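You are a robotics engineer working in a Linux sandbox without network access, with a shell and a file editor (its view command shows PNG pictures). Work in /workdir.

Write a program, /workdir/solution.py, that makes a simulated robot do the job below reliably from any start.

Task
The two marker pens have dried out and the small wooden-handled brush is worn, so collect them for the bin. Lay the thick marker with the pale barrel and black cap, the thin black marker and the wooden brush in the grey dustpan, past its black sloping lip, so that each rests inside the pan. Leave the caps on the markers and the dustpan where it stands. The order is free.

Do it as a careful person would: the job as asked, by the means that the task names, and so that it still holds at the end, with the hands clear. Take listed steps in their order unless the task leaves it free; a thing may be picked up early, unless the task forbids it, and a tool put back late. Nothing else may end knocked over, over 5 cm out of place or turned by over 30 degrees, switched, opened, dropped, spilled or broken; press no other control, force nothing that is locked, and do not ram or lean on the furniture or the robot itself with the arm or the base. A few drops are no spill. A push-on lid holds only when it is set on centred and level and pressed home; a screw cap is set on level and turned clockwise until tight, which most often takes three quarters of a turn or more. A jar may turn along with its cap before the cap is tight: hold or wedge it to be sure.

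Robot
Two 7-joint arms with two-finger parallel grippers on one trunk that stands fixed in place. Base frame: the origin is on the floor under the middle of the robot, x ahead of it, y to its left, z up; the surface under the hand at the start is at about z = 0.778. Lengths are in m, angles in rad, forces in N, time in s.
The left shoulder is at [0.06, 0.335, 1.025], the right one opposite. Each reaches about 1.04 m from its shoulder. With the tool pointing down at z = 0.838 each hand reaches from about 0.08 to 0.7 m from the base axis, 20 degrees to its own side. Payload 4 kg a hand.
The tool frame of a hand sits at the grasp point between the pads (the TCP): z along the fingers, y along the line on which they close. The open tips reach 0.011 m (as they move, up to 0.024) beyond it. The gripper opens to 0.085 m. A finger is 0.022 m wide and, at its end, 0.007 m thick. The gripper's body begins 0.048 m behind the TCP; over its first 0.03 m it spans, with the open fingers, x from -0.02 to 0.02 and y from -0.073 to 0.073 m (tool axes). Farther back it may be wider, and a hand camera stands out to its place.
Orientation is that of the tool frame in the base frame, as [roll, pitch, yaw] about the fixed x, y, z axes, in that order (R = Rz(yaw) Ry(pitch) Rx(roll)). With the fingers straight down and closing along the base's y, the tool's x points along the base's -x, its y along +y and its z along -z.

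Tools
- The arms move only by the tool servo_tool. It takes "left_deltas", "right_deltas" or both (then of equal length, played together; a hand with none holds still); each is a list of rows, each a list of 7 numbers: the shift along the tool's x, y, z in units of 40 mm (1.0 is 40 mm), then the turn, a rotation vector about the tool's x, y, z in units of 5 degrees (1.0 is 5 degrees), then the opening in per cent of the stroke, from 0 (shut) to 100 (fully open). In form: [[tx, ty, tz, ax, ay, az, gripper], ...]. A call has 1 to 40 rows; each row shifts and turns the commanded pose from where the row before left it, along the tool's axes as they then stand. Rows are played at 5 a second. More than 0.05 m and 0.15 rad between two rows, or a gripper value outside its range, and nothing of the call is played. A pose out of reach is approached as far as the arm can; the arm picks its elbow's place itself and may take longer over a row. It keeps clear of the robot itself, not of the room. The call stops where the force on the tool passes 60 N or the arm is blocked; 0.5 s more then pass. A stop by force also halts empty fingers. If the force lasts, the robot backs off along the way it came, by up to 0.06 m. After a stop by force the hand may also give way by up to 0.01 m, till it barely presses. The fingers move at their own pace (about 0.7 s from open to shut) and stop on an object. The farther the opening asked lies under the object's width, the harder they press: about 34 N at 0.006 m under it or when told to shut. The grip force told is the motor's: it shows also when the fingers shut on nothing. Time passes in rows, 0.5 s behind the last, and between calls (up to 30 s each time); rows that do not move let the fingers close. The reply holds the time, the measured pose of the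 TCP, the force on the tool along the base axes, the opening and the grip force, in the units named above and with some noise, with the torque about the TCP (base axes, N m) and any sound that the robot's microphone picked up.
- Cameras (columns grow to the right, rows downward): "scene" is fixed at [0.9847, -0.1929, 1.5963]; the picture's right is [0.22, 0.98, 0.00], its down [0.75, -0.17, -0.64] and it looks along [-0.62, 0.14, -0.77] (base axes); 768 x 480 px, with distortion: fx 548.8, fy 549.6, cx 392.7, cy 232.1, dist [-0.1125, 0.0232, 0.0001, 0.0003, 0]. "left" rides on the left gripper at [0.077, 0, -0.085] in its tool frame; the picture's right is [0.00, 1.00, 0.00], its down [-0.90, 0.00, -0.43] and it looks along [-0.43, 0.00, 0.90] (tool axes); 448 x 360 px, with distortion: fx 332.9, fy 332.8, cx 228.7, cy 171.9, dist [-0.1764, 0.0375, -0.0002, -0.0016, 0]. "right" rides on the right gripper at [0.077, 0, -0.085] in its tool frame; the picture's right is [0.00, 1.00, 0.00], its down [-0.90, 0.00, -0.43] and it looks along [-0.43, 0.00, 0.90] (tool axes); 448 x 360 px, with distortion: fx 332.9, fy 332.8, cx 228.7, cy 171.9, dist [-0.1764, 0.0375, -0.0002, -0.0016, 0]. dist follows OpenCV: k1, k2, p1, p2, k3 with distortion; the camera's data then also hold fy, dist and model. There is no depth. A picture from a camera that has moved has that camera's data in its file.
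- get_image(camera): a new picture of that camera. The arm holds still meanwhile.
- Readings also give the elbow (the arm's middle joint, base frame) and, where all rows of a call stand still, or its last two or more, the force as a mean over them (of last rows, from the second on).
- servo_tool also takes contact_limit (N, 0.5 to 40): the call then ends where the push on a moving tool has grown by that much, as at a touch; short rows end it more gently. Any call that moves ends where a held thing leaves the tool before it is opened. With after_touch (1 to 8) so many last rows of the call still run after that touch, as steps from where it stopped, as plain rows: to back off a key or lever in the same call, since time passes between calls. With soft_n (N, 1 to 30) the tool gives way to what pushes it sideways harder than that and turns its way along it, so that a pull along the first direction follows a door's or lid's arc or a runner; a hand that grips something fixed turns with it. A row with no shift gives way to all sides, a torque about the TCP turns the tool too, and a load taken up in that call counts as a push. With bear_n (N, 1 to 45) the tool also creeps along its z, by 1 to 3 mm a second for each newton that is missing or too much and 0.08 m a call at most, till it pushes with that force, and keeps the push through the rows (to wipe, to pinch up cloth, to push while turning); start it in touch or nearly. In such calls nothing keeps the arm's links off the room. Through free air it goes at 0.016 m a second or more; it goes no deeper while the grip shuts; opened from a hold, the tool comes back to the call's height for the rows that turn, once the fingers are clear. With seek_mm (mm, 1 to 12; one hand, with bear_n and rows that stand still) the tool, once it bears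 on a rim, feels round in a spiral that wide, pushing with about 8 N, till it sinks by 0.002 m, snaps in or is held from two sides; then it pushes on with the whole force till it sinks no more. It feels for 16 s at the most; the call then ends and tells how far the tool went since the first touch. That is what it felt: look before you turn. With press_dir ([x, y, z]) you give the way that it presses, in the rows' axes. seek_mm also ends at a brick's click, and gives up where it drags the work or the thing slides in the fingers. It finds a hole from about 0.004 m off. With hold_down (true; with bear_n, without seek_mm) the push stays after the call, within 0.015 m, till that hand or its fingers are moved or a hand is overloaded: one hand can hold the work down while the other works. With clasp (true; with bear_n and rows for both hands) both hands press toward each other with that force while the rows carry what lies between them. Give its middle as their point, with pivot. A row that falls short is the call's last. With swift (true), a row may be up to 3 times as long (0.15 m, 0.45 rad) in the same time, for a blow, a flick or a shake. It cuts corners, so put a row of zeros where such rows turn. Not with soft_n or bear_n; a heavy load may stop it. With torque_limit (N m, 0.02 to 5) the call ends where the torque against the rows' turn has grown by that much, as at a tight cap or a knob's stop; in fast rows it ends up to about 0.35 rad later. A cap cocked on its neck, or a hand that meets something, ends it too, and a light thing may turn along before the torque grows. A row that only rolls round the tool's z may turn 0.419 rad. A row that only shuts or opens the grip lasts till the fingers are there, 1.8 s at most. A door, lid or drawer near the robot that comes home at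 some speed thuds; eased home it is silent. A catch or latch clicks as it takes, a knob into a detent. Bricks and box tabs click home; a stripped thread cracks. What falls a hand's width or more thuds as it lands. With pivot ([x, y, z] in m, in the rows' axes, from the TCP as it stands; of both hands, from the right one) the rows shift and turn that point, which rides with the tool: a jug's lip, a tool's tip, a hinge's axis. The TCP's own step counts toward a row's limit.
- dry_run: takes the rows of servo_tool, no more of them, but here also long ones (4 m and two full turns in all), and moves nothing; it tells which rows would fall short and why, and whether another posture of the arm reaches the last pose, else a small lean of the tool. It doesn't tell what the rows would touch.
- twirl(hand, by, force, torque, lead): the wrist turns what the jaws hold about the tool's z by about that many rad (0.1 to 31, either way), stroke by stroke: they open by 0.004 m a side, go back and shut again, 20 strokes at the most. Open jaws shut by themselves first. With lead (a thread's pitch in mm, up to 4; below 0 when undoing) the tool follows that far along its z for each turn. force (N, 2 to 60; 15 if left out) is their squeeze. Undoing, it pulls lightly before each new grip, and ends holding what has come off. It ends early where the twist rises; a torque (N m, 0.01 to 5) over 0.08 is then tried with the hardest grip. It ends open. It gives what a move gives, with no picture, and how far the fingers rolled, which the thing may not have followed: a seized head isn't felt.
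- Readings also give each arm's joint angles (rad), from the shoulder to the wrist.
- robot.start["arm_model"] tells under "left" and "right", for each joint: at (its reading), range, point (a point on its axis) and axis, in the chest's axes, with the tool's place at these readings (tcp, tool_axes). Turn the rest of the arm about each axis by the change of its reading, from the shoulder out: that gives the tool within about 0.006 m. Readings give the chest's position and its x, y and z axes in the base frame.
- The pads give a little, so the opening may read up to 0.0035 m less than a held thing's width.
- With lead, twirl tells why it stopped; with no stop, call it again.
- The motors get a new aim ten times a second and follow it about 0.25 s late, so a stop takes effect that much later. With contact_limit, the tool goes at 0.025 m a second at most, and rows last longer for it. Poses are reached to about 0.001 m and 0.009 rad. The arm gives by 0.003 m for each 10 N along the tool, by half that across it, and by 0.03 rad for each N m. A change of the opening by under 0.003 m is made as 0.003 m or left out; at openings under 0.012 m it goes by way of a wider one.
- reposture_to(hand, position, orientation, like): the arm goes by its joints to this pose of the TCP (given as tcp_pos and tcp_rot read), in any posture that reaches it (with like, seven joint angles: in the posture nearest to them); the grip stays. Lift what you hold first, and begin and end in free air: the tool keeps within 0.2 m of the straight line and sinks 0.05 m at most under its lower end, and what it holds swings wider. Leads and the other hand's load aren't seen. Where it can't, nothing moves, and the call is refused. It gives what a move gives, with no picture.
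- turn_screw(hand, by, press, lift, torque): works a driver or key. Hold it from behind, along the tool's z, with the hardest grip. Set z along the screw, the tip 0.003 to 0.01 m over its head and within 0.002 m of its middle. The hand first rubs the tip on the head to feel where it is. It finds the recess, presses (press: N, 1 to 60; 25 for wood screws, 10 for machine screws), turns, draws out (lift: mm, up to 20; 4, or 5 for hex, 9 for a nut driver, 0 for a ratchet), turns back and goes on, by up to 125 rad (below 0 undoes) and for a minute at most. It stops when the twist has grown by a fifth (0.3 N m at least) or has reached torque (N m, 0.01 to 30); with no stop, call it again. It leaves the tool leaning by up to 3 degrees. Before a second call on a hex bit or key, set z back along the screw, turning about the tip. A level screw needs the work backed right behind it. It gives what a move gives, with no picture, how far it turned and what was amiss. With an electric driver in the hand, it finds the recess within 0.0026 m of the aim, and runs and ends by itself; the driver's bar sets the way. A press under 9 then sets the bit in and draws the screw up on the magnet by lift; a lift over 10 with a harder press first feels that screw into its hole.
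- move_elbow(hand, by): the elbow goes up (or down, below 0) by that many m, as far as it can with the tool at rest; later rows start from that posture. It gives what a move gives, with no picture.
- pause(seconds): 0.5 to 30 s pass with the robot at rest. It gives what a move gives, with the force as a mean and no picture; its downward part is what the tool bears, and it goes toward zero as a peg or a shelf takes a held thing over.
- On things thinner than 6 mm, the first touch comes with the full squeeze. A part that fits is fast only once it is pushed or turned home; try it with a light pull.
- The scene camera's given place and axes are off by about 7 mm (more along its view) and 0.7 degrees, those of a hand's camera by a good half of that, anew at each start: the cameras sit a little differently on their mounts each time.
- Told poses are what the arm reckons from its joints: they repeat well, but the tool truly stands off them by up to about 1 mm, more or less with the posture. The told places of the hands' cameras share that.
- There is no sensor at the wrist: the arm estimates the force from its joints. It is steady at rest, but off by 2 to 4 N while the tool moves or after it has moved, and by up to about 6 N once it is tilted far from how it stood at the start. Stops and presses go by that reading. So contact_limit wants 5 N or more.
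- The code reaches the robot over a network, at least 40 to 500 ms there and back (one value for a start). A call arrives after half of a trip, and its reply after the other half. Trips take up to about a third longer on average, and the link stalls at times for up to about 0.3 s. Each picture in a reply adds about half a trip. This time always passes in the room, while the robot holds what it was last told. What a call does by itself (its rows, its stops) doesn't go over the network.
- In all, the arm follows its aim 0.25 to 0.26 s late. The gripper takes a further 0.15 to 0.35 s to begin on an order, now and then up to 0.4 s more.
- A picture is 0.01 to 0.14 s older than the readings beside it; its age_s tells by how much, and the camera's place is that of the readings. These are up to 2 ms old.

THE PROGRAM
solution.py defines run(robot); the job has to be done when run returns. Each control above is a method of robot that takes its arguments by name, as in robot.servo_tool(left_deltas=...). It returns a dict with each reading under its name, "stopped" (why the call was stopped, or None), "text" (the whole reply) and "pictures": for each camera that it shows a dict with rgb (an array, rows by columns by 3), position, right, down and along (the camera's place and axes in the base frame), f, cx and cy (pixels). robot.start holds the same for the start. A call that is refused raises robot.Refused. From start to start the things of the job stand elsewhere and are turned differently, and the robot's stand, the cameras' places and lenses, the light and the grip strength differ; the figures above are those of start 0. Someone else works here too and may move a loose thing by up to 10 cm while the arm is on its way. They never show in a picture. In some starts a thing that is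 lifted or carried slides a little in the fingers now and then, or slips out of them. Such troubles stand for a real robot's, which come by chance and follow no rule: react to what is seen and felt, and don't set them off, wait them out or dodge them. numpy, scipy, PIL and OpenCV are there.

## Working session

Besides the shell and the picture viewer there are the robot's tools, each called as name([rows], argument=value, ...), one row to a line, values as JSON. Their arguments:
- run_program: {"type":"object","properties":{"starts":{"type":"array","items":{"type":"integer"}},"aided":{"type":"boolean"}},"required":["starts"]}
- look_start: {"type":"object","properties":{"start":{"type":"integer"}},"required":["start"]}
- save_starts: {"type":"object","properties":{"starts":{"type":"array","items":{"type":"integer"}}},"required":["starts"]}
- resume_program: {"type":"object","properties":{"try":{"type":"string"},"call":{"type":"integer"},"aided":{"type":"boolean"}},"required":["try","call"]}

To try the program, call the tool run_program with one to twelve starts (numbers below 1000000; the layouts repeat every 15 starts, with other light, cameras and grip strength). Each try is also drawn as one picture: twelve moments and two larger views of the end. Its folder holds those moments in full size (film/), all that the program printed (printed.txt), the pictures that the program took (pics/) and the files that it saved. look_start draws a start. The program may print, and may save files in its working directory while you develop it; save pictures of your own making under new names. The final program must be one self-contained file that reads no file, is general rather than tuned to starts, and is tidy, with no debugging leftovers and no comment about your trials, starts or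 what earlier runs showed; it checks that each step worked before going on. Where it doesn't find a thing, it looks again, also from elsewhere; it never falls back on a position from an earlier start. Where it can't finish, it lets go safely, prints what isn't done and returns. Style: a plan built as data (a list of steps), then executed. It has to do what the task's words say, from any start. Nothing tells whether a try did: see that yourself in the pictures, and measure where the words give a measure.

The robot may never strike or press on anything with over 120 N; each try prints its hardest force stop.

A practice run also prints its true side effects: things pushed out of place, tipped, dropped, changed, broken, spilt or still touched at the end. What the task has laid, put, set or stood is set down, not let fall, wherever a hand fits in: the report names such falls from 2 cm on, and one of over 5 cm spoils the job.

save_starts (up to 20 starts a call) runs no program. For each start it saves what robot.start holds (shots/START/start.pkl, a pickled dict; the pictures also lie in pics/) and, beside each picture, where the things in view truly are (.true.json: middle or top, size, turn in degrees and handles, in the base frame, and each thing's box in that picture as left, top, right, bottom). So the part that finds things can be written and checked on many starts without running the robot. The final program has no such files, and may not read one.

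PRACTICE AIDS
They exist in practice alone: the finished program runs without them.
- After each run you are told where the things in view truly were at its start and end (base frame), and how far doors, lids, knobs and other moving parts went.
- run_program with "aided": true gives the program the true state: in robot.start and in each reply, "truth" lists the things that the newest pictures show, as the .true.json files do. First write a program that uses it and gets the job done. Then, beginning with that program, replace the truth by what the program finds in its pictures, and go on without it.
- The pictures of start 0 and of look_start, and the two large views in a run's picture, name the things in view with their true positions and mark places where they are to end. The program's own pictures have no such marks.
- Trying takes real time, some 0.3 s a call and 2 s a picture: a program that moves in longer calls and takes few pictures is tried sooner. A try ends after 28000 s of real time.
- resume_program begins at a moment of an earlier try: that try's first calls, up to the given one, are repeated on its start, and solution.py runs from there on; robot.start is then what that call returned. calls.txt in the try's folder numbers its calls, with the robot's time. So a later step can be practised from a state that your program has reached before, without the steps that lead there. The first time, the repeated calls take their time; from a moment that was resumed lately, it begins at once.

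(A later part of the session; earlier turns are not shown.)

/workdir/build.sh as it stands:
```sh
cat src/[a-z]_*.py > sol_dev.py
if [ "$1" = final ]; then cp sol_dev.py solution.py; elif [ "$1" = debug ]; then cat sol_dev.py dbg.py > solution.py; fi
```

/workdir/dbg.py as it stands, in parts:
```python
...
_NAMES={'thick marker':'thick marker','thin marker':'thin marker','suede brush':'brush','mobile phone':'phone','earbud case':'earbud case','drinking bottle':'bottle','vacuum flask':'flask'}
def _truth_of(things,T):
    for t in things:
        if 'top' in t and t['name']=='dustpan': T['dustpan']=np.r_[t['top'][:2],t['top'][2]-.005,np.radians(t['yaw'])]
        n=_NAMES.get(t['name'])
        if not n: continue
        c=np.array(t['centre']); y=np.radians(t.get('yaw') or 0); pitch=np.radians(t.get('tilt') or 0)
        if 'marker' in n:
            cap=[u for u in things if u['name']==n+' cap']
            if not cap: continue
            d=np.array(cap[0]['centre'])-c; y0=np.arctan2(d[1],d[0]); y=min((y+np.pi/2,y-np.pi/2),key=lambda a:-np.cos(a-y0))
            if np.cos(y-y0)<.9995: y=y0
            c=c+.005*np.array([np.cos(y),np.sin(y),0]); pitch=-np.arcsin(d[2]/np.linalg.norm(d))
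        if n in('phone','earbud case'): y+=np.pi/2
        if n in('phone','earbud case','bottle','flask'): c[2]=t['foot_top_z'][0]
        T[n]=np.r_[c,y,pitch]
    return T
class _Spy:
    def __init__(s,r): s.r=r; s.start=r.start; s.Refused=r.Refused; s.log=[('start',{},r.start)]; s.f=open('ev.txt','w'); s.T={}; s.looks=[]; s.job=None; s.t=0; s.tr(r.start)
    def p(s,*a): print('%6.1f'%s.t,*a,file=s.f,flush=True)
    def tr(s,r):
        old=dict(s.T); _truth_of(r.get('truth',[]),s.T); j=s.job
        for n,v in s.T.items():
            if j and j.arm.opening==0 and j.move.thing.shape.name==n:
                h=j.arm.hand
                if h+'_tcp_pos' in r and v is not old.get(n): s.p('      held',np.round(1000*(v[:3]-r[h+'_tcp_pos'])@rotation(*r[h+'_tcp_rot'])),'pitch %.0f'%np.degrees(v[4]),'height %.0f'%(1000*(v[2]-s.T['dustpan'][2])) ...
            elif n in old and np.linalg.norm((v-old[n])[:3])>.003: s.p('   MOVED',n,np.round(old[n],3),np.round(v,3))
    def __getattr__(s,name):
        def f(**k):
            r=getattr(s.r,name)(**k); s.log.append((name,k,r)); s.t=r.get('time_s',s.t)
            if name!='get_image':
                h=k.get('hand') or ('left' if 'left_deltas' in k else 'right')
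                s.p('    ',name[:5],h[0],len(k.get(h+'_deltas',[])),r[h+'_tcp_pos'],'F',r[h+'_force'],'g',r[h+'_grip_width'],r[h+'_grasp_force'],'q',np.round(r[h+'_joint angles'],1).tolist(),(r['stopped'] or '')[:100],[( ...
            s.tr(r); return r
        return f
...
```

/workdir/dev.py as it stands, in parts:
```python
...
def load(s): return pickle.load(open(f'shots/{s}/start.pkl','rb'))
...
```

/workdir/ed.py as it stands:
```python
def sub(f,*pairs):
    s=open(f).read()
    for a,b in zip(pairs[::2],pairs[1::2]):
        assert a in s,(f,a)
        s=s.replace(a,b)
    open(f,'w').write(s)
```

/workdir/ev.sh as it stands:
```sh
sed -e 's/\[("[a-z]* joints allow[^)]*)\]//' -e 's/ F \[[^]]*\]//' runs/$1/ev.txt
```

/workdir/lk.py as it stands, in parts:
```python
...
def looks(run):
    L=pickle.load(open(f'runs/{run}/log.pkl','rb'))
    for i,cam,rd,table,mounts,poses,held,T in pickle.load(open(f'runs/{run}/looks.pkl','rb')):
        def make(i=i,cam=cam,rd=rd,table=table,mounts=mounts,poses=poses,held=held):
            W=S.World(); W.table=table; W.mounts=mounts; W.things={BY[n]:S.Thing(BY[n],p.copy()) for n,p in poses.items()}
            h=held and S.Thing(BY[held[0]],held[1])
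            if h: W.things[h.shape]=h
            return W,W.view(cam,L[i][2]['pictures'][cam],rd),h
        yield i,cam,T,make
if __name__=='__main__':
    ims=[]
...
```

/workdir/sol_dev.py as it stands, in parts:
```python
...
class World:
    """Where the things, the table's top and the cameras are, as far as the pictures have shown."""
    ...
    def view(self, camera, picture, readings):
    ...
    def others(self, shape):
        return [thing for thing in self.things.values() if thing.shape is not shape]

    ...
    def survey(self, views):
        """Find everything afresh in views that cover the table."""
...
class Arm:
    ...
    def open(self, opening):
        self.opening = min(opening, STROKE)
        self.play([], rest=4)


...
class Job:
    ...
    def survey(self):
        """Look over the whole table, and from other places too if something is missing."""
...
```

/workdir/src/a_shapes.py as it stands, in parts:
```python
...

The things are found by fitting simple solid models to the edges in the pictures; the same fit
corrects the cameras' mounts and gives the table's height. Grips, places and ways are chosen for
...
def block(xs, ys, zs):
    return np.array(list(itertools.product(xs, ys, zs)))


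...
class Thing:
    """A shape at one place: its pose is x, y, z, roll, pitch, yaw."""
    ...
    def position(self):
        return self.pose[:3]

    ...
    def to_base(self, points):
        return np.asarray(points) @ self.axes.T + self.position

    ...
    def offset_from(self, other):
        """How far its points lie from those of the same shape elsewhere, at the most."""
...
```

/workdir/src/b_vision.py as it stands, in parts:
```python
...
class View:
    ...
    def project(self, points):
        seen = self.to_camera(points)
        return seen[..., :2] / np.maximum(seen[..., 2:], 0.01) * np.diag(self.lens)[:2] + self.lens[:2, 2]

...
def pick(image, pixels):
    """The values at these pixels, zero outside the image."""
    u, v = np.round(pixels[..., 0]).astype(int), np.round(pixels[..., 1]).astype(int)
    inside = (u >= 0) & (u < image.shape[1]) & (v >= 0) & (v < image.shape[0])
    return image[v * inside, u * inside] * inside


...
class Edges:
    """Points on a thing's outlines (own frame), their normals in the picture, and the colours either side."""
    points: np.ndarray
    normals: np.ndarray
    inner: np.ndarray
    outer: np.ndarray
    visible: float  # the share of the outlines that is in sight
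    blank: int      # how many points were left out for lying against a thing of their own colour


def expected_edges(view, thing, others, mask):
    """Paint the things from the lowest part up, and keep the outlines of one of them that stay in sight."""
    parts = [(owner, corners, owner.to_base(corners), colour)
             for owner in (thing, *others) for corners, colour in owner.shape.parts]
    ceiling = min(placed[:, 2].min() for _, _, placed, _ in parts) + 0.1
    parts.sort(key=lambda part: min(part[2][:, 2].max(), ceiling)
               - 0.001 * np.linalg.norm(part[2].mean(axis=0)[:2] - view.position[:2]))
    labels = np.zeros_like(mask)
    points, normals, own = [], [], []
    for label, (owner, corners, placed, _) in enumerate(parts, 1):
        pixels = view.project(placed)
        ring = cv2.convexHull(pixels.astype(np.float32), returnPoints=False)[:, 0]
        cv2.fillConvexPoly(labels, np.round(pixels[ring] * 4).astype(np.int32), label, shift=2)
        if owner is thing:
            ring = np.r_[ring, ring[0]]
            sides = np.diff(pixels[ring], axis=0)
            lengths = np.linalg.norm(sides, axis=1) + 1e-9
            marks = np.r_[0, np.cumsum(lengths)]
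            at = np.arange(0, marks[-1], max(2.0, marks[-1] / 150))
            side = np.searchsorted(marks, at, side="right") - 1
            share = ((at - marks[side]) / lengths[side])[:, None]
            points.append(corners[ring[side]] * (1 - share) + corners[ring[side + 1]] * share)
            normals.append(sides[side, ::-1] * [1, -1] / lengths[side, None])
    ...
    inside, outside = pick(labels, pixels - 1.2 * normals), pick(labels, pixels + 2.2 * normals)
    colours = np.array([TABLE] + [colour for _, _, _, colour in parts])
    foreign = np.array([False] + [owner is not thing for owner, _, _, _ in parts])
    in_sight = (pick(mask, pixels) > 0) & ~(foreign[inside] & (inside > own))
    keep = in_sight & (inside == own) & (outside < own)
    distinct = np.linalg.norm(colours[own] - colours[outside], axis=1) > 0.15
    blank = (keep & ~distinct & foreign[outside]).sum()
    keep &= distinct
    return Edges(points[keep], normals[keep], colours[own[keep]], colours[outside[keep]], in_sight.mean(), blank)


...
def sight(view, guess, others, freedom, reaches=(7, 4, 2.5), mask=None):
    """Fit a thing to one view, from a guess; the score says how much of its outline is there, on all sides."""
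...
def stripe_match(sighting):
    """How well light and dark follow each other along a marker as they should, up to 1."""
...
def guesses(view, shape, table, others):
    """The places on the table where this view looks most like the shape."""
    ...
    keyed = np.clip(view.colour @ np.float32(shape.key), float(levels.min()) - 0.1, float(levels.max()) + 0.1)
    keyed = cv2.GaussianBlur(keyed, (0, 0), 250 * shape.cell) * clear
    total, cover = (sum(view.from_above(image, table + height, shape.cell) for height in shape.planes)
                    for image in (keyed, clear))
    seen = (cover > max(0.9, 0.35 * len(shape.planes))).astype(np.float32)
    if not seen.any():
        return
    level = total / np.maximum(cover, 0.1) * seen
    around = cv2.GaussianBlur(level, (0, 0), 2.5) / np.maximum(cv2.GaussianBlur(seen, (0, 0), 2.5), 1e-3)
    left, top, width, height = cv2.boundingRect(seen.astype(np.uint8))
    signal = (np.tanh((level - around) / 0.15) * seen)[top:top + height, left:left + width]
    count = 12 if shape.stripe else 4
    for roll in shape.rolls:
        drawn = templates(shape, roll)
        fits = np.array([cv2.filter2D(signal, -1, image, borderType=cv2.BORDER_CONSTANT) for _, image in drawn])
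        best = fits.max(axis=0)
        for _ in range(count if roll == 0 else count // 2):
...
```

```bash
cd /workdir && cat > sv.py <<'E'
from dev import *; import sol_dev as S, sys, glob, time
ns={'np':np}; src=open('dbg.py').read(); exec(src[:src.index('class _Spy')],ns)
BY={q.name:q for q in S.SHAPES}
def pictures(run):
    """(index, camera, picture, readings, truth, is_survey)"""
    L=pickle.load(open(f'runs/{run}/log.pkl','rb')); lk={l[0] for l in pickle.load(open(f'runs/{run}/looks.pkl','rb'))}; rd=dict(L[0][2]); T={}; out=[]
    for i,(n,k,r) in enumerate(L):
        ns['_truth_of'](r.get('truth',[]),T)
        if n=='get_image': out.append((i,k['camera'],r['pictures'][k['camera']],dict(rd),dict(T),i not in lk))
        else: rd.update(r)
    return out
def surveys(run):
    g=[]
    for p in pictures(run):
        if p[5]:
            g.append(p)
            if len(g)==5: yield g
        else: g=[]
def true_thing(q,T): v=T[q.name]; return S.Thing(q,np.r_[v[:3],0,0,v[3]])
def do(g):
    W=S.World(); V=[W.view(*p[1:4]) for p in g]; W.survey(V); return W,V,g[-1][4]
def patch(V,t,h=.025,l=.1,res=.0008):
    x,y=np.meshgrid(np.arange(-l,l,res),np.arange(-h,h,res)); P=V.project(t.to_base(np.stack([x,y,0*x],-1))).astype('f4')
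    im=np.clip(V.colour@np.linalg.inv(S.OPPONENT).T*220,0,255)[:,:,::-1]*np.where(V.clear[...,None],1,[.3,.3,1])
    return cv2.remap(im.astype('u1'),P[...,0],P[...,1],cv2.INTER_LINEAR)
if __name__=='__main__':
    rows=[]
    for a in sys.argv[1:]:
        run,k=a.split(':'); W,V,T=do(list(surveys(run))[int(k)])
        for q in (S.THICK,S.THIN):
            tt=true_thing(q,T); f=W.things.get(q)
            if f and f.offset_from(tt)<.01: continue
            for tag,t in (('true',tt),('found',f)):
                if not t: continue
                row=[]
                for v in V:
                    s=S.sight(v,t,[o for o in W.others(q) if not o.shape.stripe],S.UNSURE); im=patch(v,s.thing); cv2.putText(im,'%s %s %s %.2f v%.1f st%.2f'%(a[-5:],q.name[:5],tag,s.score,s.edges.visible,S.stripe_match(s) if s.score else 0),(0,10),0,.35,(0,0,255)); row.append(im)
                rows.append(np.hstack(row))
    cv2.imwrite('v/a.png',np.vstack(rows))
E
python sv.py 009_start102:0 009_start102:1 009_start102:2 009_start108:1 009_start108:3 009_start109:1
```

```text
(no output)
```

View /workdir/v/a.png

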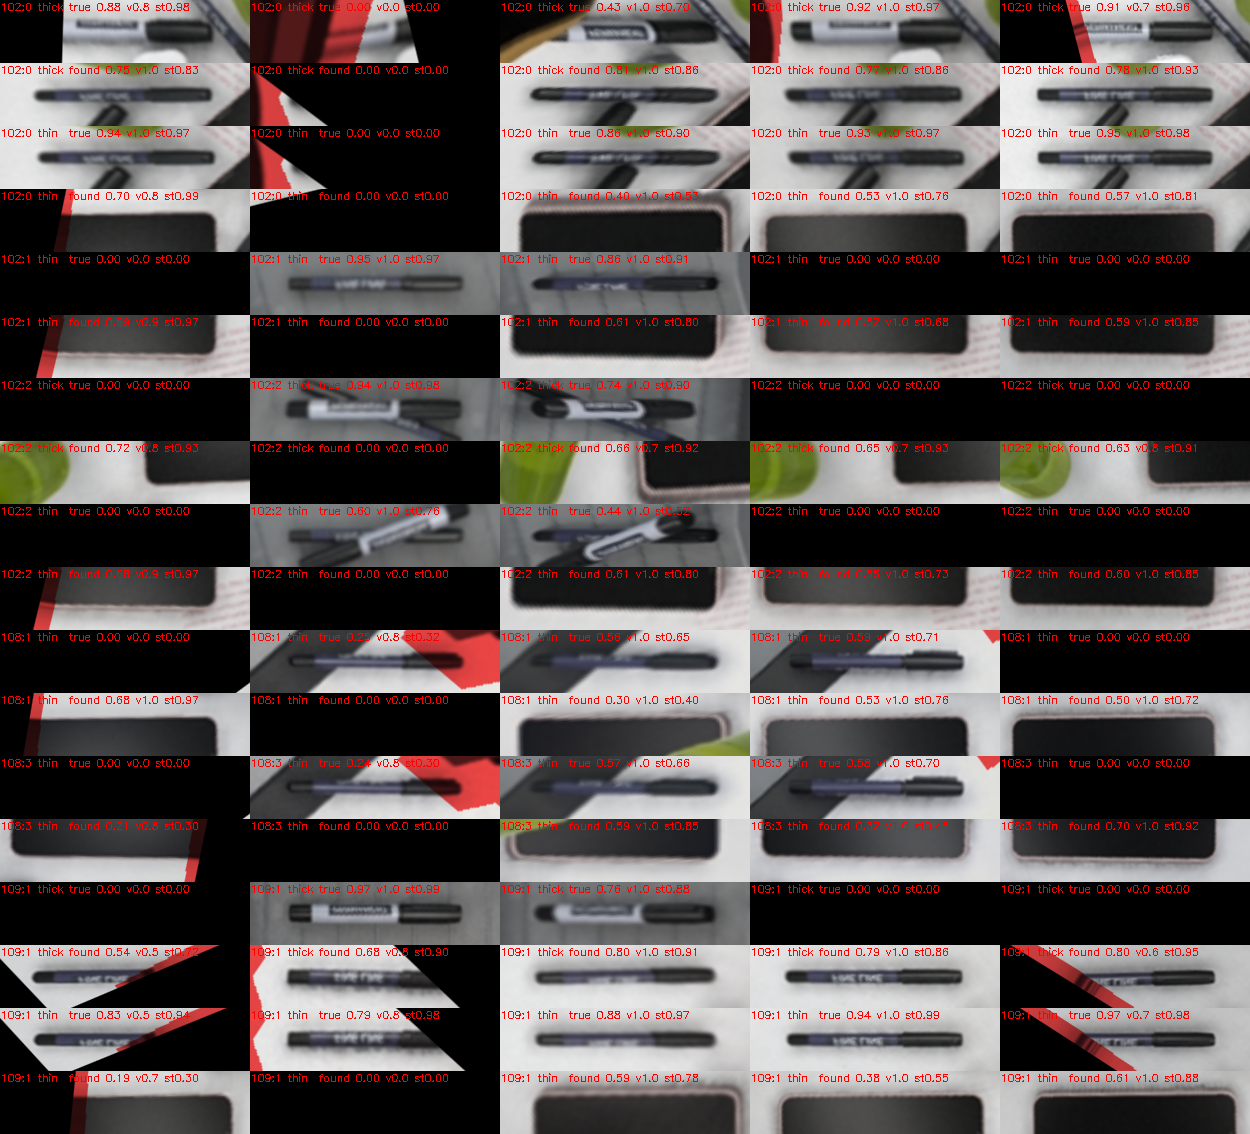

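```bash
cd /workdir && for s in 104 108 109 111 110 103; do echo == $s; sh ev.sh 009_start$s | grep "held \[\| move \|left the tool\|SET_DOWN" | grep -v TROUBLE | sed -e 's/ q \[.*(left hand)//' -e 's/; the comm.*//' -e 's/  */ /g' | awk '/held \[/{sub(/held/,"");sub(/pitch /,"p");sub(/height /,"h");printf "%s;",$0;next}/SET_DOWN/{printf " SD";next}{print "\n"$0}' | cut -c1-420; echo; done; for s in 102 103 104 107 108 109 110 111; do python - <<E
import pickle; r=pickle.load(open('runs/009_start$s/log.pkl','rb'))[0][2]; print($s,r['left_tcp_pos'],r['left_joint angles'],r['right_joint angles'])
E
done
```

```text
== 104

 32.4 move left places_in_pan along -0.005 w 0.0133 [0. 6. 0.] clear [4.0, 20.0]
 42.9  [-2. 0. 18.] p-1 h7; 44.9  [-3. 0. 18.] p-2 h39; 48.5  [-3. 0. 18.] p-1 h40; 52.1  [-3. 0. 19.] p-1 h40; SD 57.8  [-3. 0. 18.] p-1 h11;
 73.1 move left places_in_pan along -0.048 w 0.0088 [ 0. -6. -8.] clear [22.0, 12.0]
 83.7  [-47. 0. 28.] p-1 h5; 85.7  [-47. -1. 29.] p-1 h36;
 89.4 servo l 16 [0.5667, -0.0538, 0.8483] g 0.0 27.5: the held thing left the tool
 89.4  [-80. -20. 69.] p-0 h5;
 136.7 move left places_in_pan along 0.0 w 0.0091 [180. 12. 0.] clear [30.0, 26.000000000000004]
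 147.1  [ 2. -0. 22.] p-0 h5; 149.1  [ 2. -1. 22.] p-0 h37; 152.5  [ 2. 0. 22.] p1 h67; 155.6  [ 2. 0. 23.] p1 h39; SD 161.9  [ 2. 0. 22.] p-0 h9;
 193.2 move right places_in_pan along 0.018 w 0.0314 [0. 0. 0.] clear [30.0, 30.0]
 205.5  [18. -0. 13.] p0 h14; 207.5  [18. -0. 13.] p0 h46; 211.3  [18. 0. 13.] p0 h80; 214.6  [18. -0. 13.] p0 h48; 216.6  [18. -0. 13.] p0 h49; 218.6  [18. -0. 13.] p0 h49; SD 224.6  [18. -1. 13.] p0 h18;

== 108

 31.7 move left places_in_pan along -0.025 w 0.0131 [0. 0. 0.] clear [24.0, 16.0]
 42.5  [-23. -1. 18.] p-1 h7; 44.5  [-24. -1. 18.] p-2 h39; 47.9  [-24. -1. 18.] p-2 h40; 51.4  [-24. -0. 18.] p-2 h40; SD 57.5  [-24. -0. 17.] p-1 h11;
 76.0 move left places_in_pan along -0.048 w 0.0088 [ 0. -6. -8.] clear [22.0, 10.0]
 87.2  [-47. -0. 28.] p-1 h5; 89.2  [-47. -1. 27.] p-1 h38; 93.0  [-47. -1. 27.] p-1 h39;
 95.4 servo l 14 [0.4412, -0.1272, 0.8503] g 0.0 29.5: the held thing left the tool
 95.4  [-78. 24. 61.] p2 h8;
 140.8 move left places_in_pan along 0.0 w 0.0091 [180. 0. 0.] clear [-2.0, 30.0]

 188.0 move left places_in_pan along 0.0 w 0.0091 [180. 0. 0.] clear [-2.0, 30.0]

 234.2 move left places_in_pan along -0.015 w 0.0132 [180. -18. -4.] clear [10.0, 12.0]

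== 109

 36.6 move left places_in_pan along -0.005 w 0.0133 [ 0. -6. 0.] clear [6.0, 24.0]
 51.1  [-3. -1. 19.] p-2 h7; 53.4  [-2. 0. 19.] p-2 h39; 57.6  [-3. -0. 18.] p-1 h43; 62.2  [-3. -0. 17.] p-1 h45; SD 70.0  [-3. 0. 18.] p-2 h11;
 91.5 move left places_in_pan along -0.048 w 0.0088 [ 0. -12. -4.] clear [22.0, 12.0]
 105.7  [-47. -1. 33.] p-2 h5; 108.1  [-47. -1. 33.] p-2 h37;
 111.2 servo l 17 [0.5857, 0.064, 0.8476] g 0.0 28.1: the held thing left the tool
 111.2  [-27. 77. 58.] p-1 h6; 117.0  [ 98. -221. 365.] p-2 h5; 118.6  [ 97. -221. 365.] p-2 h5;
 156.9 move left places_in_pan along -0.005 w 0.0133 [0. 6. 0.] clear [30.0, 30.0]

 175.8 servo l 12 [0.5062, -0.028, 0.8438] g 0.0 30.6: the held thing left the tool
 175.8  [-12. 250. 46.] p-1 h11;
 225.1 move left places_in_pan along -0.005 w 0.0133 [0. 6. 0.] clear [30.0, 30.0]

 279.0 move left places_in_pan along -0.005 w 0.0133 [0. 6. 0.] clear [30.0, 30.0]

== 111

 32.3 move left places_in_pan along -0.005 w 0.0133 [ 0. -6. -4.] clear [6.0, 22.0]
 43.7  [-5. 0. 20.] p-1 h8; 45.8  [-5. 0. 20.] p-1 h40; 49.3  [-5. 0. 20.] p-1 h46; 52.5  [-4. 0. 21.] p-2 h43; SD 58.5  [-4. 1. 21.] p-2 h11;
 76.2 move left places_in_pan along -0.048 w 0.0088 [ 0. 0. -4.] clear [20.0, 4.0]
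 87.5  [-48. 0. 19.] p-1 h6; 89.6  [-47. -0. 20.] p-2 h38; 93.4  [-48. 1. 20.] p-2 h44; 97.2  [-47. 1. 21.] p-2 h41; SD 103.4  [-46. 1. 20.] p-1 h10;
 129.9 move left places_in_pan along 0.018 w 0.0314 [0. 0. 0.] clear [30.0, 30.0]
 142.7  [19. 1. 13.] p0 h14; 144.8  [18. -0. 12.] p0 h46; 147.6  [18. -0. 12.] p0 h48; 150.4  [18. -1. 13.] p0 h49; 152.6  [18. -1. 12.] p0 h50; SD 158.7  [18. -1. 12.] p0 h19;

== 110

 43.0 move left places_in_pan along -0.015 w 0.0132 [0. 0. 0.] clear [14.0, 24.0]
 53.7  [-14. -1. 18.] p-1 h8; 55.7  [-14. -0. 18.] p-1 h39; 59.5  [-14. -1. 17.] p-1 h44; 63.2  [-14. -1. 18.] p-1 h42; SD 69.3  [-14. -1. 18.] p-2 h11;
 84.2 move left places_in_pan along -0.048 w 0.0088 [ 0. -12. -8.] clear [22.0, 16.0]
 95.0  [-48. -1. 33.] p-1 h6; 97.1  [-49. -1. 34.] p-2 h38; 100.8  [-46. -1. 33.] p-2 h60; 104.2  [-47. 1. 33.] p-1 h40; SD 110.3  [-46. 0. 33.] p-1 h10;
 133.2 move left places_in_pan along 0.018 w 0.0314 [180. 12. 0.] clear [30.0, 30.0]
 145.6  [-15. 1. 12.] p0 h14; 147.6  [-16. 1. 11.] p0 h46; 150.8  [-17. 0. 11.] p0 h61; 154.1  [-16. -1. 11.] p0 h49; SD 160.3  [-16. -0. 11.] p0 h19;

== 103

 33.0 move left places_in_pan along -0.005 w 0.0133 [0. 0. 4.] clear [6.0, 26.000000000000004]
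 44.8  [-3. -0. 19.] p-1 h8; 46.8  [-4. -0. 19.] p-1 h40; 50.5  [-4. -0. 19.] p-1 h42; 53.9  [-4. -0. 18.] p-1 h43; SD 60.3  [-4. -0. 19.] p-2 h11;
 78.8 move left places_in_pan along -0.048 w 0.0088 [ 0. -12. -4.] clear [22.0, 14.0]
 89.8  [-46. 1. 33.] p-1 h6; 91.9  [-46. -0. 34.] p-2 h37; 95.7  [-46. 0. 33.] p-1 h40; 99.6  [-46. -1. 34.] p-1 h40; SD 106.1  [-46. -0. 34.] p-1 h10;
 128.6 move left places_in_pan along 0.018 w 0.0314 [180. 12. 0.] clear [16.0, 30.0]
 141.8  [-17. -0. 12.] p0 h14; 143.8  [-16. 0. 12.] p0 h46; 147.8  [-20. 0. 27.] p10 h34; SD 152.3  [-19. 0. 28.] p10 h17;

102 [0.4419, 0.1255, 1.0507] [0.01, 0.386, -0.705, 1.459, 0.251, 1.388, 2.416] [-0.23, 0.202, -0.724, 1.398, 0.133, 1.59, 2.662]
103 [0.4624, 0.2853, 1.0617] [-0.41, 0.305, -0.705, 1.524, 0.201, 1.386, 2.833] [0.086, 0.351, -0.586, 1.396, 0.192, 1.452, 2.475]
104 [0.4198, 0.1875, 1.0703] [-0.037, 0.225, -0.52, 1.557, 0.113, 1.391, 2.649] [0.12, 0.393, -0.581, 1.463, 0.216, 1.346, 2.428]
107 [0.4519, 0.3021, 1.1018] [2.262, -0.665, 1.422, 1.494, 0.667, 1.723, 2.381] [-0.332, 0.391, -1.073, 1.513, 0.347, 1.442, 2.388]
108 [0.4072, 0.2127, 1.1132] [-0.641, 0.442, -1.47, 1.48, 0.438, 1.609, 2.339] [-0.349, 0.389, -1.075, 1.545, 0.346, 1.414, 2.391]
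109 [0.4724, 0.2683, 1.0419] [-0.644, 0.6, -1.349, 1.525, 0.586, 1.484, 2.424] [-0.024, 0.372, -0.71, 1.501, 0.246, 1.36, 2.436]
110 [0.497, 0.3542, 1.0443] [0.593, 0.414, 0.976, 1.506, -0.346, 1.403, -2.738] [0.003, 0.365, -0.696, 1.428, 0.234, 1.433, 2.443]
111 [0.4037, 0.2197, 1.1002] [-0.326, 0.175, -0.761, 1.543, 0.12, 1.47, 2.7] [-0.054, 0.314, -0.698, 1.412, 0.201, 1.487, 2.506]
```

```bash
cd /workdir && grep -A14 "GRIP thin" runs/009_start109/ev.txt | grep -v look | sed 's/ q \[[^]]*\]//' | cut -c1-260;  grep -A16 "GRIP thin" runs/009_start111/ev.txt | grep -v look | sed 's/ q \[[^]]*\]//' | cut -c1-160; python - <<'E'
import pickle
for s in (104,108,109):
    for i,(n,k,r) in enumerate(pickle.load(open(f'runs/009_start{s}/log.pkl','rb'))):
        if 'left the tool' in (r.get('stopped') or ''): print(s,i,[l for l in r['text'].split('\n') if not l.startswith(('left_','right_','chest'))])
E
```

```text
  91.5 GRIP thin marker call 40
  94.8      servo l 4 [0.6699, 0.1891, 0.8375] F [2.0, -0.4, 0.3] g 0.0205 0.2  
  97.0      servo l 2 [0.67, 0.1888, 0.8346] F [-0.3, 0.6, -0.4] g 0.0205 0.0  
 102.0      servo l 21 [0.6699, 0.1888, 0.8117] F [1.5, 0.6, -0.2] g 0.0205 0.0 stopped in row 21 (left hand): the force on the tool changed by as much as was asked; the commanded  
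 103.4      servo l 2 [0.6697, 0.1886, 0.8124] F [1.5, -0.1, -1.0] g 0.0205 0.0  
 105.7      servo l 4 [0.6696, 0.1885, 0.8124] F [1.9, -0.2, -0.4] g 0.01 38.7  
 105.7       held [-47.  -1.  33.] pitch -2 height 5
 105.7   table (np.float64(0.7847868890251571), 0.0007)
 105.7 LIFT thin marker call 46
 108.1      servo l 7 [0.6698, 0.1886, 0.8447] F [2.2, 0.0, -0.5] g 0.01 38.8  
 108.1       held [-47.  -1.  33.] pitch -2 height 37
 108.1 CARRY thin marker call 47
 111.2      servo l 17 [0.5857, 0.064, 0.8476] F [0.3, 0.6, -0.1] g 0.0 28.1 stopped in row 9 (left hand): the held thing left the tool; the commanded pose is now the measured o 
 111.2       held [-27.  77.  58.] pitch -1 height 6
  76.2 GRIP thin marker call 40
  78.3      servo l 4 [0.75, 0.1948, 0.8321] F [0.0, -2.5, 1.4] g 0.0208 0.1  
  79.7      servo l 2 [0.7493, 0.1956, 0.8279] F [-0.4, -1.5, 2.2] g 0.0208 0.0  
  84.2      servo l 21 [0.7498, 0.1955, 0.8063] F [0.1, 0.0, 3.8] g 0.0208 0.3 stopped in row 20 (left hand): the force on the tool changed by as much as was as
  85.3      servo l 2 [0.7498, 0.1956, 0.8071] F [0.4, -0.2, 2.4] g 0.0208 0.1  
  87.5      servo l 4 [0.7492, 0.1956, 0.8065] F [0.5, -0.7, 2.8] g 0.01 31.7  
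  87.5       held [-48.   0.  19.] pitch -1 height 6
  87.5   table (np.float64(0.781191167541766), 0.0007)
  87.5 LIFT thin marker call 46
  89.6      servo l 7 [0.7494, 0.1954, 0.8392] F [-0.3, -2.0, 1.2] g 0.01 32.2  
  89.6       held [-47.  -0.  20.] pitch -2 height 38
  89.6 CARRY thin marker call 47
  93.4      servo l 15 [0.5934, 0.014, 0.845] F [0.8, 0.7, 0.7] g 0.01 31.7  
  93.4       held [-48.   1.  20.] pitch -2 height 44
  97.2      servo l 14 [0.4352, -0.1644, 0.8424] F [0.4, -0.6, -0.2] g 0.01 32.1  
104 46 ['time_s: 89.4', "left joints allow a turn about the tool's z of: [2.443, -4.712]", 'stopped in row 16 (left hand): the held thing left the tool; the commanded pose is now the measured one']
108 49 ['time_s: 95.4', "left joints allow a turn about the tool's z of: [2.094, -5.411]", 'stopped in row 8 (left hand): the held thing left the tool; the commanded pose is now the measured one']
109 47 ['time_s: 111.2', "left joints allow a turn about the tool's z of: [2.967, -4.189]", 'stopped in row 9 (left hand): the held thing left the tool; the commanded pose is now the measured one']
109 71 ['time_s: 175.8', "left joints allow a turn about the tool's z of: [4.189, -3.491]", 'stopped in row 7 (left hand): the held thing left the tool; the commanded pose is now the measured one']
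```

```bash
cd /workdir && sed -n 45,49p runs/009_start109/calls.txt | cut -c1-150; python - <<'E'
import pickle
L=pickle.load(open('runs/009_start109/log.pkl','rb')); rows=L[47][1]['left_deltas']
open('solution.py','w').write('ROWS=%r\n'%rows+'''
import numpy as np
from scipy.spatial.transform import Rotation as Rot
def run(robot):
    def p(r):
        R=Rot.from_euler('xyz',r['left_tcp_rot']).as_matrix()
        print(r['time_s'],r['left_tcp_pos'],r['left_grip_width'],r['left_grasp_force'],[np.round(1000*(np.array(t['centre'])-r['left_tcp_pos'])@R) for t in r['truth'] if t['name'].startswith('thin')],r['stopped'])
    p(robot.start); p(robot.pause(seconds=10))
    for row in ROWS[:15]:
        r=robot.servo_tool(left_deltas=[[v/4 for v in row[:6]]+[0]]*4); p(r)
        if r['stopped']: break
''')
E
```

```text
45 105.7 s servo_tool
46 108.1 s servo_tool
47 111.2 s servo_tool
48 117.0 s servo_tool
49 118.6 s servo_tool
```

resume_program(try="009_start109", call=46, aided=true)

```text
start 109: the program ran to its end; ended at 130 s after 7 calls; force stops 0; side effects: none; picture: runs/010_start109/film.png
truly, at the start (base frame, m): thick marker middle [0.635, 0.137, 0.792], turned 10.0 degrees; dustpan top [0.413, -0.273, 0.79], turned -83.0 degrees; thin marker middle [0.63, 0.215, 0.79], turned -120.0 degrees; suede brush middle [0.382, 0.036, 0.799], turned -107.0 degrees; flask cap middle [0.622, 0.353, 0.989], turned -87.0 degrees; bottle cap middle [0.643, 0.259, 0.957], turned -87.0 degrees; vacuum flask middle [0.622, 0.353, 0.882], turned -87.0 degrees; drinking bottle middle [0.643, 0.259, 0.871], turned -87.0 degrees; mobile phone middle [0.474, 0.222, 0.79], turned -71.0 degrees; thin marker cap middle [0.587, 0.241, 0.792],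 turned -120.0 degrees; earbud case lid middle [0.582, 0.166, 0.803], turned to -0.0 degrees (shut 0.0, open 105.0); dustpan middle [0.409, -0.235, 0.817], turned -83.0 degrees; earbud case middle [0.582, 0.165, 0.791], turned -87.0 degrees; thick marker cap middle [0.626, 0.185, 0.794], turned 10.0 degrees; peanut middle [0.722, 0.305, 0.791], turned 52.0 degrees; peanut middle [0.725, 0.244, 0.791], turned -57.0 degrees
truly, at the end (base frame, m): thick marker middle [0.403, -0.258, 0.796], turned -84.0 degrees; dustpan top [0.413, -0.273, 0.79], turned -83.0 degrees; thin marker middle [0.593, 0.152, 0.812], turned 30.0 degrees; suede brush middle [0.382, 0.036, 0.799], turned -107.0 degrees; earbud case lid middle [0.582, 0.166, 0.803], turned to -0.0 degrees (shut 0.0, open 105.0); earbud case middle [0.582, 0.165, 0.791], turned -87.0 degrees; thin marker cap middle [0.566, 0.195, 0.814], turned 30.0 degrees; drinking bottle middle [0.643, 0.259, 0.871], turned -87.0 degrees; single boot upper from beside the row middle [0.709, -0.03, 0.838]; bottle cap middle [0.643, 0.259, 0.957], turned -87.0 degrees; peanut middle [0.725, 0.244, 0.791], turned -57.0 degrees; mobile phone middle [0.474, 0.222, 0.79], turned -71.0 degrees; peanut middle [0.745, 0.246, 0.791], turned -42.0 degrees; peanut middle [0.769, 0.231, 0.791], turned 39.0 degrees; peanut middle [0.731, 0.275, 0.791], turned -17.0 degrees; peanut middle [0.76, 0.269, 0.791], turned -94.0 degrees
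truly, parts that move: earbud case lid turns from 0 (shut) to 105 (open) degrees: -0 at the start, -0 to -0 on the way, -0 at the end
108.1 [0.6699, 0.1886, 0.8447] 0.01 38.5 [array([-43.,  -1.,  32.]), array([-92.,  -1.,  41.])] None
119.0 [0.6699, 0.1886, 0.8444] 0.01 39.0 [array([-43.,  -1.,  32.]), array([-93.,  -0.,  42.])] None
120.9 [0.6699, 0.1886, 0.8444] 0.01 38.8 [array([-42.,  -0.,  32.]), array([-93.,  -0.,  42.])] None
122.6 [0.6586, 0.1721, 0.8467] 0.01 38.4 [array([-42.,  -1.,  32.]), array([-92.,  -0.,  41.])] None
124.5 [0.6474, 0.1562, 0.8476] 0.01 38.8 [array([-42.,  -0.,  32.]), array([-92.,  -0.,  42.])] None
126.3 [0.6366, 0.1416, 0.8475] 0.01 39.1 [array([-42.,  -0.,  32.]), array([-92.,   0.,  42.])] None
128.2 [0.6243, 0.1257, 0.8546] 0.01 38.8 [array([-42.,  -0.,  32.]), array([-93.,   0.,  41.])] None
130.2 [0.6137, 0.1094, 0.8546] 0.0 28.3 [array([-37.,  -5.,  52.]), array([-87.,  -8.,  61.])] stopped in row 4 (left hand): the held thing left the tool; the commanded pose is now the measured one
```

```bash
cd /workdir && python - <<'E'
from ed import sub
sub('src/b_vision.py',
'''def expected_edges(view, thing, others, mask):
    """Paint the things from the lowest part up, and keep the outlines of one of them that stay in sight."""
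    parts = [(owner, corners, owner.to_base(corners), colour)
             for owner in (thing, *others) for corners, colour in owner.shape.parts]
    ceiling = min(placed[:, 2].min() for _, _, placed, _ in parts) + 0.1
    parts.sort(key=lambda part: min(part[2][:, 2].max(), ceiling)
               - 0.001 * np.linalg.norm(part[2].mean(axis=0)[:2] - view.position[:2]))
    labels = np.zeros_like(mask)
    points, normals, own = [], [], []
    for label, (owner, corners, placed, _) in enumerate(parts, 1):
        pixels = view.project(placed)
        ring = cv2.convexHull(pixels.astype(np.float32), returnPoints=False)[:, 0]
        cv2.fillConvexPoly(labels, np.round(pixels[ring] * 4).astype(np.int32), label, shift=2)
''','''def expected_edges(view, thing, others, mask):
    """Paint the things from the lowest part up, and keep the outlines of one of them that stay in sight."""
    parts = [(owner, corners, owner.to_base(corners), colour)
             for owner in (thing, *others) for corners, colour in owner.shape.parts]
    ceiling = min(in_base[:, 2].min() for _, _, in_base, _ in parts) + 0.1
    parts.sort(key=lambda part: min(part[2][:, 2].max(), ceiling)
               - 0.001 * np.linalg.norm(part[2].mean(axis=0)[:2] - view.position[:2]))
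    labels, behind = np.zeros_like(mask), np.zeros_like(mask)
    points, normals, own = [], [], []
    for label, (owner, corners, in_base, _) in enumerate(parts, 1):
        pixels = view.project(in_base)
        ring = cv2.convexHull(pixels.astype(np.float32), returnPoints=False)[:, 0]
        for canvas in [labels] if owner is thing else [labels, behind]:
            cv2.fillConvexPoly(canvas, np.round(pixels[ring] * 4).astype(np.int32), label, shift=2)
''',
'''in_sight.mean(), blank)
''','''in_sight.mean(), blank,
                 explained(view, labels, behind, colours) if thing.shape.stripe else 1.0)


def explained(view, labels, behind, colours):
    """How much better the painting with a thing matches the picture round it than that without, up to 1."""
    region = cv2.dilate((labels != behind).astype(np.uint8), np.ones((11, 11), np.uint8)) & view.clear
    left, top, width, height = cv2.boundingRect(region)
    if width * height == 0:
        return 0.0
    window = np.s_[top:top + height, left:left + width]
    found = view.colour[window][region[window] > 0]
    misfits = []
    for canvas in (labels, behind):
        painted = cv2.GaussianBlur(colours[canvas[window]], (0, 0), 1.2)[region[window] > 0]
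        misfit = np.log((found[:, 0] + 0.1) / (painted[:, 0] + 0.1))
        misfit -= np.clip(misfit.mean(), -0.2, 0.2) * (canvas is labels)
        misfits.append(np.mean(misfit ** 2) + 2 * np.mean((found - painted)[:, 1:] ** 2))
    return 1 - misfits[0] / misfits[1]
''',
'''of their own colour
''','''of their own colour
    explained: float
''',
'''    around = cv2.GaussianBlur(level''','''    if shape.stripe:
        closed = cv2.morphologyEx(level, cv2.MORPH_CLOSE, cv2.getStructuringElement(cv2.MORPH_ELLIPSE, (11, 11)))
        level = (level + 0.1) / (closed + 0.1) * seen
    around = cv2.GaussianBlur(level''')
E
sh build.sh; cat > t7.py <<'E'
from sv import *
from multiprocessing import Pool
def ratio(s):
    v,t=s.view,s.thing; out=[]
    for xs in (np.arange(-.047,.015,.002),np.arange(.025,.065,.002)):
        p=v.project(t.to_base(S.block(xs,(-.004,-.002,0,.002,.004) if t.shape is S.THICK else (-.002,0,.002),(0,)))); p=p[S.pick(v.clear,p)>0]
        if len(p)<10: return 0
        out.append(S.pick(v.colour[...,0],p))
    return np.percentile(out[0],70)/np.median(out[1])
def one(a):
    cv2.setNumThreads(1)
    run,k=a; g=list(surveys(run))[k]; W,V,T=do(g); rows=[]
    O=[t for t in W.things.values() if not t.shape.stripe]
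    for q,o in ((S.THICK,S.THIN),(S.THIN,S.THICK)):
        tt,ot=true_thing(q,T),true_thing(o,T)
        for vi,v in enumerate(V):
            for gi,gs in enumerate([tt]+list(S.guesses(v,q,W.table,O))):
                s=S.sight(v,gs,O,S.UNSURE)
                if s.score==0 or s.edges.visible<.5: continue
                st=S.stripe_match(s); d=lambda t:np.linalg.norm((s.thing.position-t.position)[:2])
                lab='T' if gi==0 else 't' if s.thing.offset_from(tt)<.02 else 'flip' if d(tt)<.03 else 'other' if d(ot)<.03 else 'false'
                rows.append((run,k,vi,q.name,lab,s.score/st,st,s.edges.explained,ratio(s),s.edges.visible,patch(v,s.thing)))
    return rows
if __name__=='__main__':
    J=[(r[5:],k) for r in sorted(glob.glob('runs/00[89]*')) for k in range(min(3,len(list(surveys(r[5:])))))]
    R=sum(Pool(2).map(one,J,1),[]); pickle.dump(R,open('feat.pkl','wb')); np.set_printoptions(precision=2,suppress=True,linewidth=200)
    for q in ('thick marker','thin marker'):
        for lab in ('T','t','flip','other','false'):
            X=np.array([r[5:9] for r in R if r[3]==q and r[4]==lab and (r[5]>.55 or lab=='T')]); print(q,lab,len(X),*np.percentile(X,[0,5,50,95,100],axis=0).T)
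        print('unguessed',[(r[0][-3:],r[1],r[2],round(r[9],1).item()) for r in R if r[3]==q and r[4]=='T' and not any(x[:4]==r[:4] and x[4]=='t' for x in R)])
E
time OMP_NUM_THREADS=1 python t7.py
```

```text
thick marker T 76 [0.61 0.82 0.95 1.   1.  ] [0.68 0.82 0.97 0.99 0.99] [0.4  0.44 0.77 0.84 0.87] [2.06 2.38 3.18 4.47 5.04]
thick marker t 91 [0.55 0.6  0.93 1.   1.  ] [0.49 0.77 0.97 0.99 0.99] [0.14 0.41 0.76 0.84 0.87] [1.12 1.55 3.09 4.35 5.5 ]
thick marker flip 62 [0.55 0.55 0.63 0.94 1.  ] [0.3  0.3  0.3  0.52 0.91] [-1.03 -0.76  0.19  0.62  0.74] [0.   0.04 0.97 1.17 5.09]
thick marker other 176 [0.55 0.57 0.83 0.94 0.99] [0.3  0.3  0.66 0.92 0.97] [-0.87  0.1   0.44  0.67  0.81] [0.   0.8  1.86 2.74 4.18]
thick marker false 233 [0.55 0.56 0.61 0.78 0.96] [0.3  0.3  0.58 0.95 0.97] [-1.22 -0.26  0.47  0.72  0.79] [ 0.    0.58  2.31  8.37 76.1 ]
unguessed [('102', 2, 2, 1.0)]
thin marker T 77 [0.78 0.81 0.96 1.   1.  ] [0.3  0.66 0.97 0.98 0.99] [-0.27  0.56  0.72  0.84  0.9 ] [0.89 1.28 2.12 2.62 4.02]
thin marker t 76 [0.59 0.8  0.96 1.   1.  ] [0.64 0.7  0.97 0.99 0.99] [0.05 0.51 0.72 0.85 0.9 ] [1.22 1.33 2.16 2.75 3.07]
thin marker flip 90 [0.55 0.6  0.95 0.99 1.  ] [0.3  0.3  0.93 0.96 0.99] [-0.13 -0.02  0.66  0.78  0.84] [0.   0.64 1.01 1.71 2.64]
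thin marker other 77 [0.56 0.57 0.71 0.87 0.94] [0.3  0.3  0.55 0.86 0.93] [-0.29 -0.16  0.35  0.54  0.56] [0.   0.67 2.14 4.12 4.83]
thin marker false 533 [0.55 0.56 0.69 0.86 0.96] [0.3  0.3  0.42 0.96 0.99] [-3.74 -1.13 -0.09  0.63  0.79] [ 0.    0.    1.09  3.31 11.72]
unguessed [('102', 2, 1, 1.0), ('102', 2, 2, 1.0), ('108', 0, 2, 0.7), ('108', 1, 1, 0.8), ('108', 2, 1, 0.8)]
real	2m26.421s
user	4m43.947s
sys	0m1.197s
```

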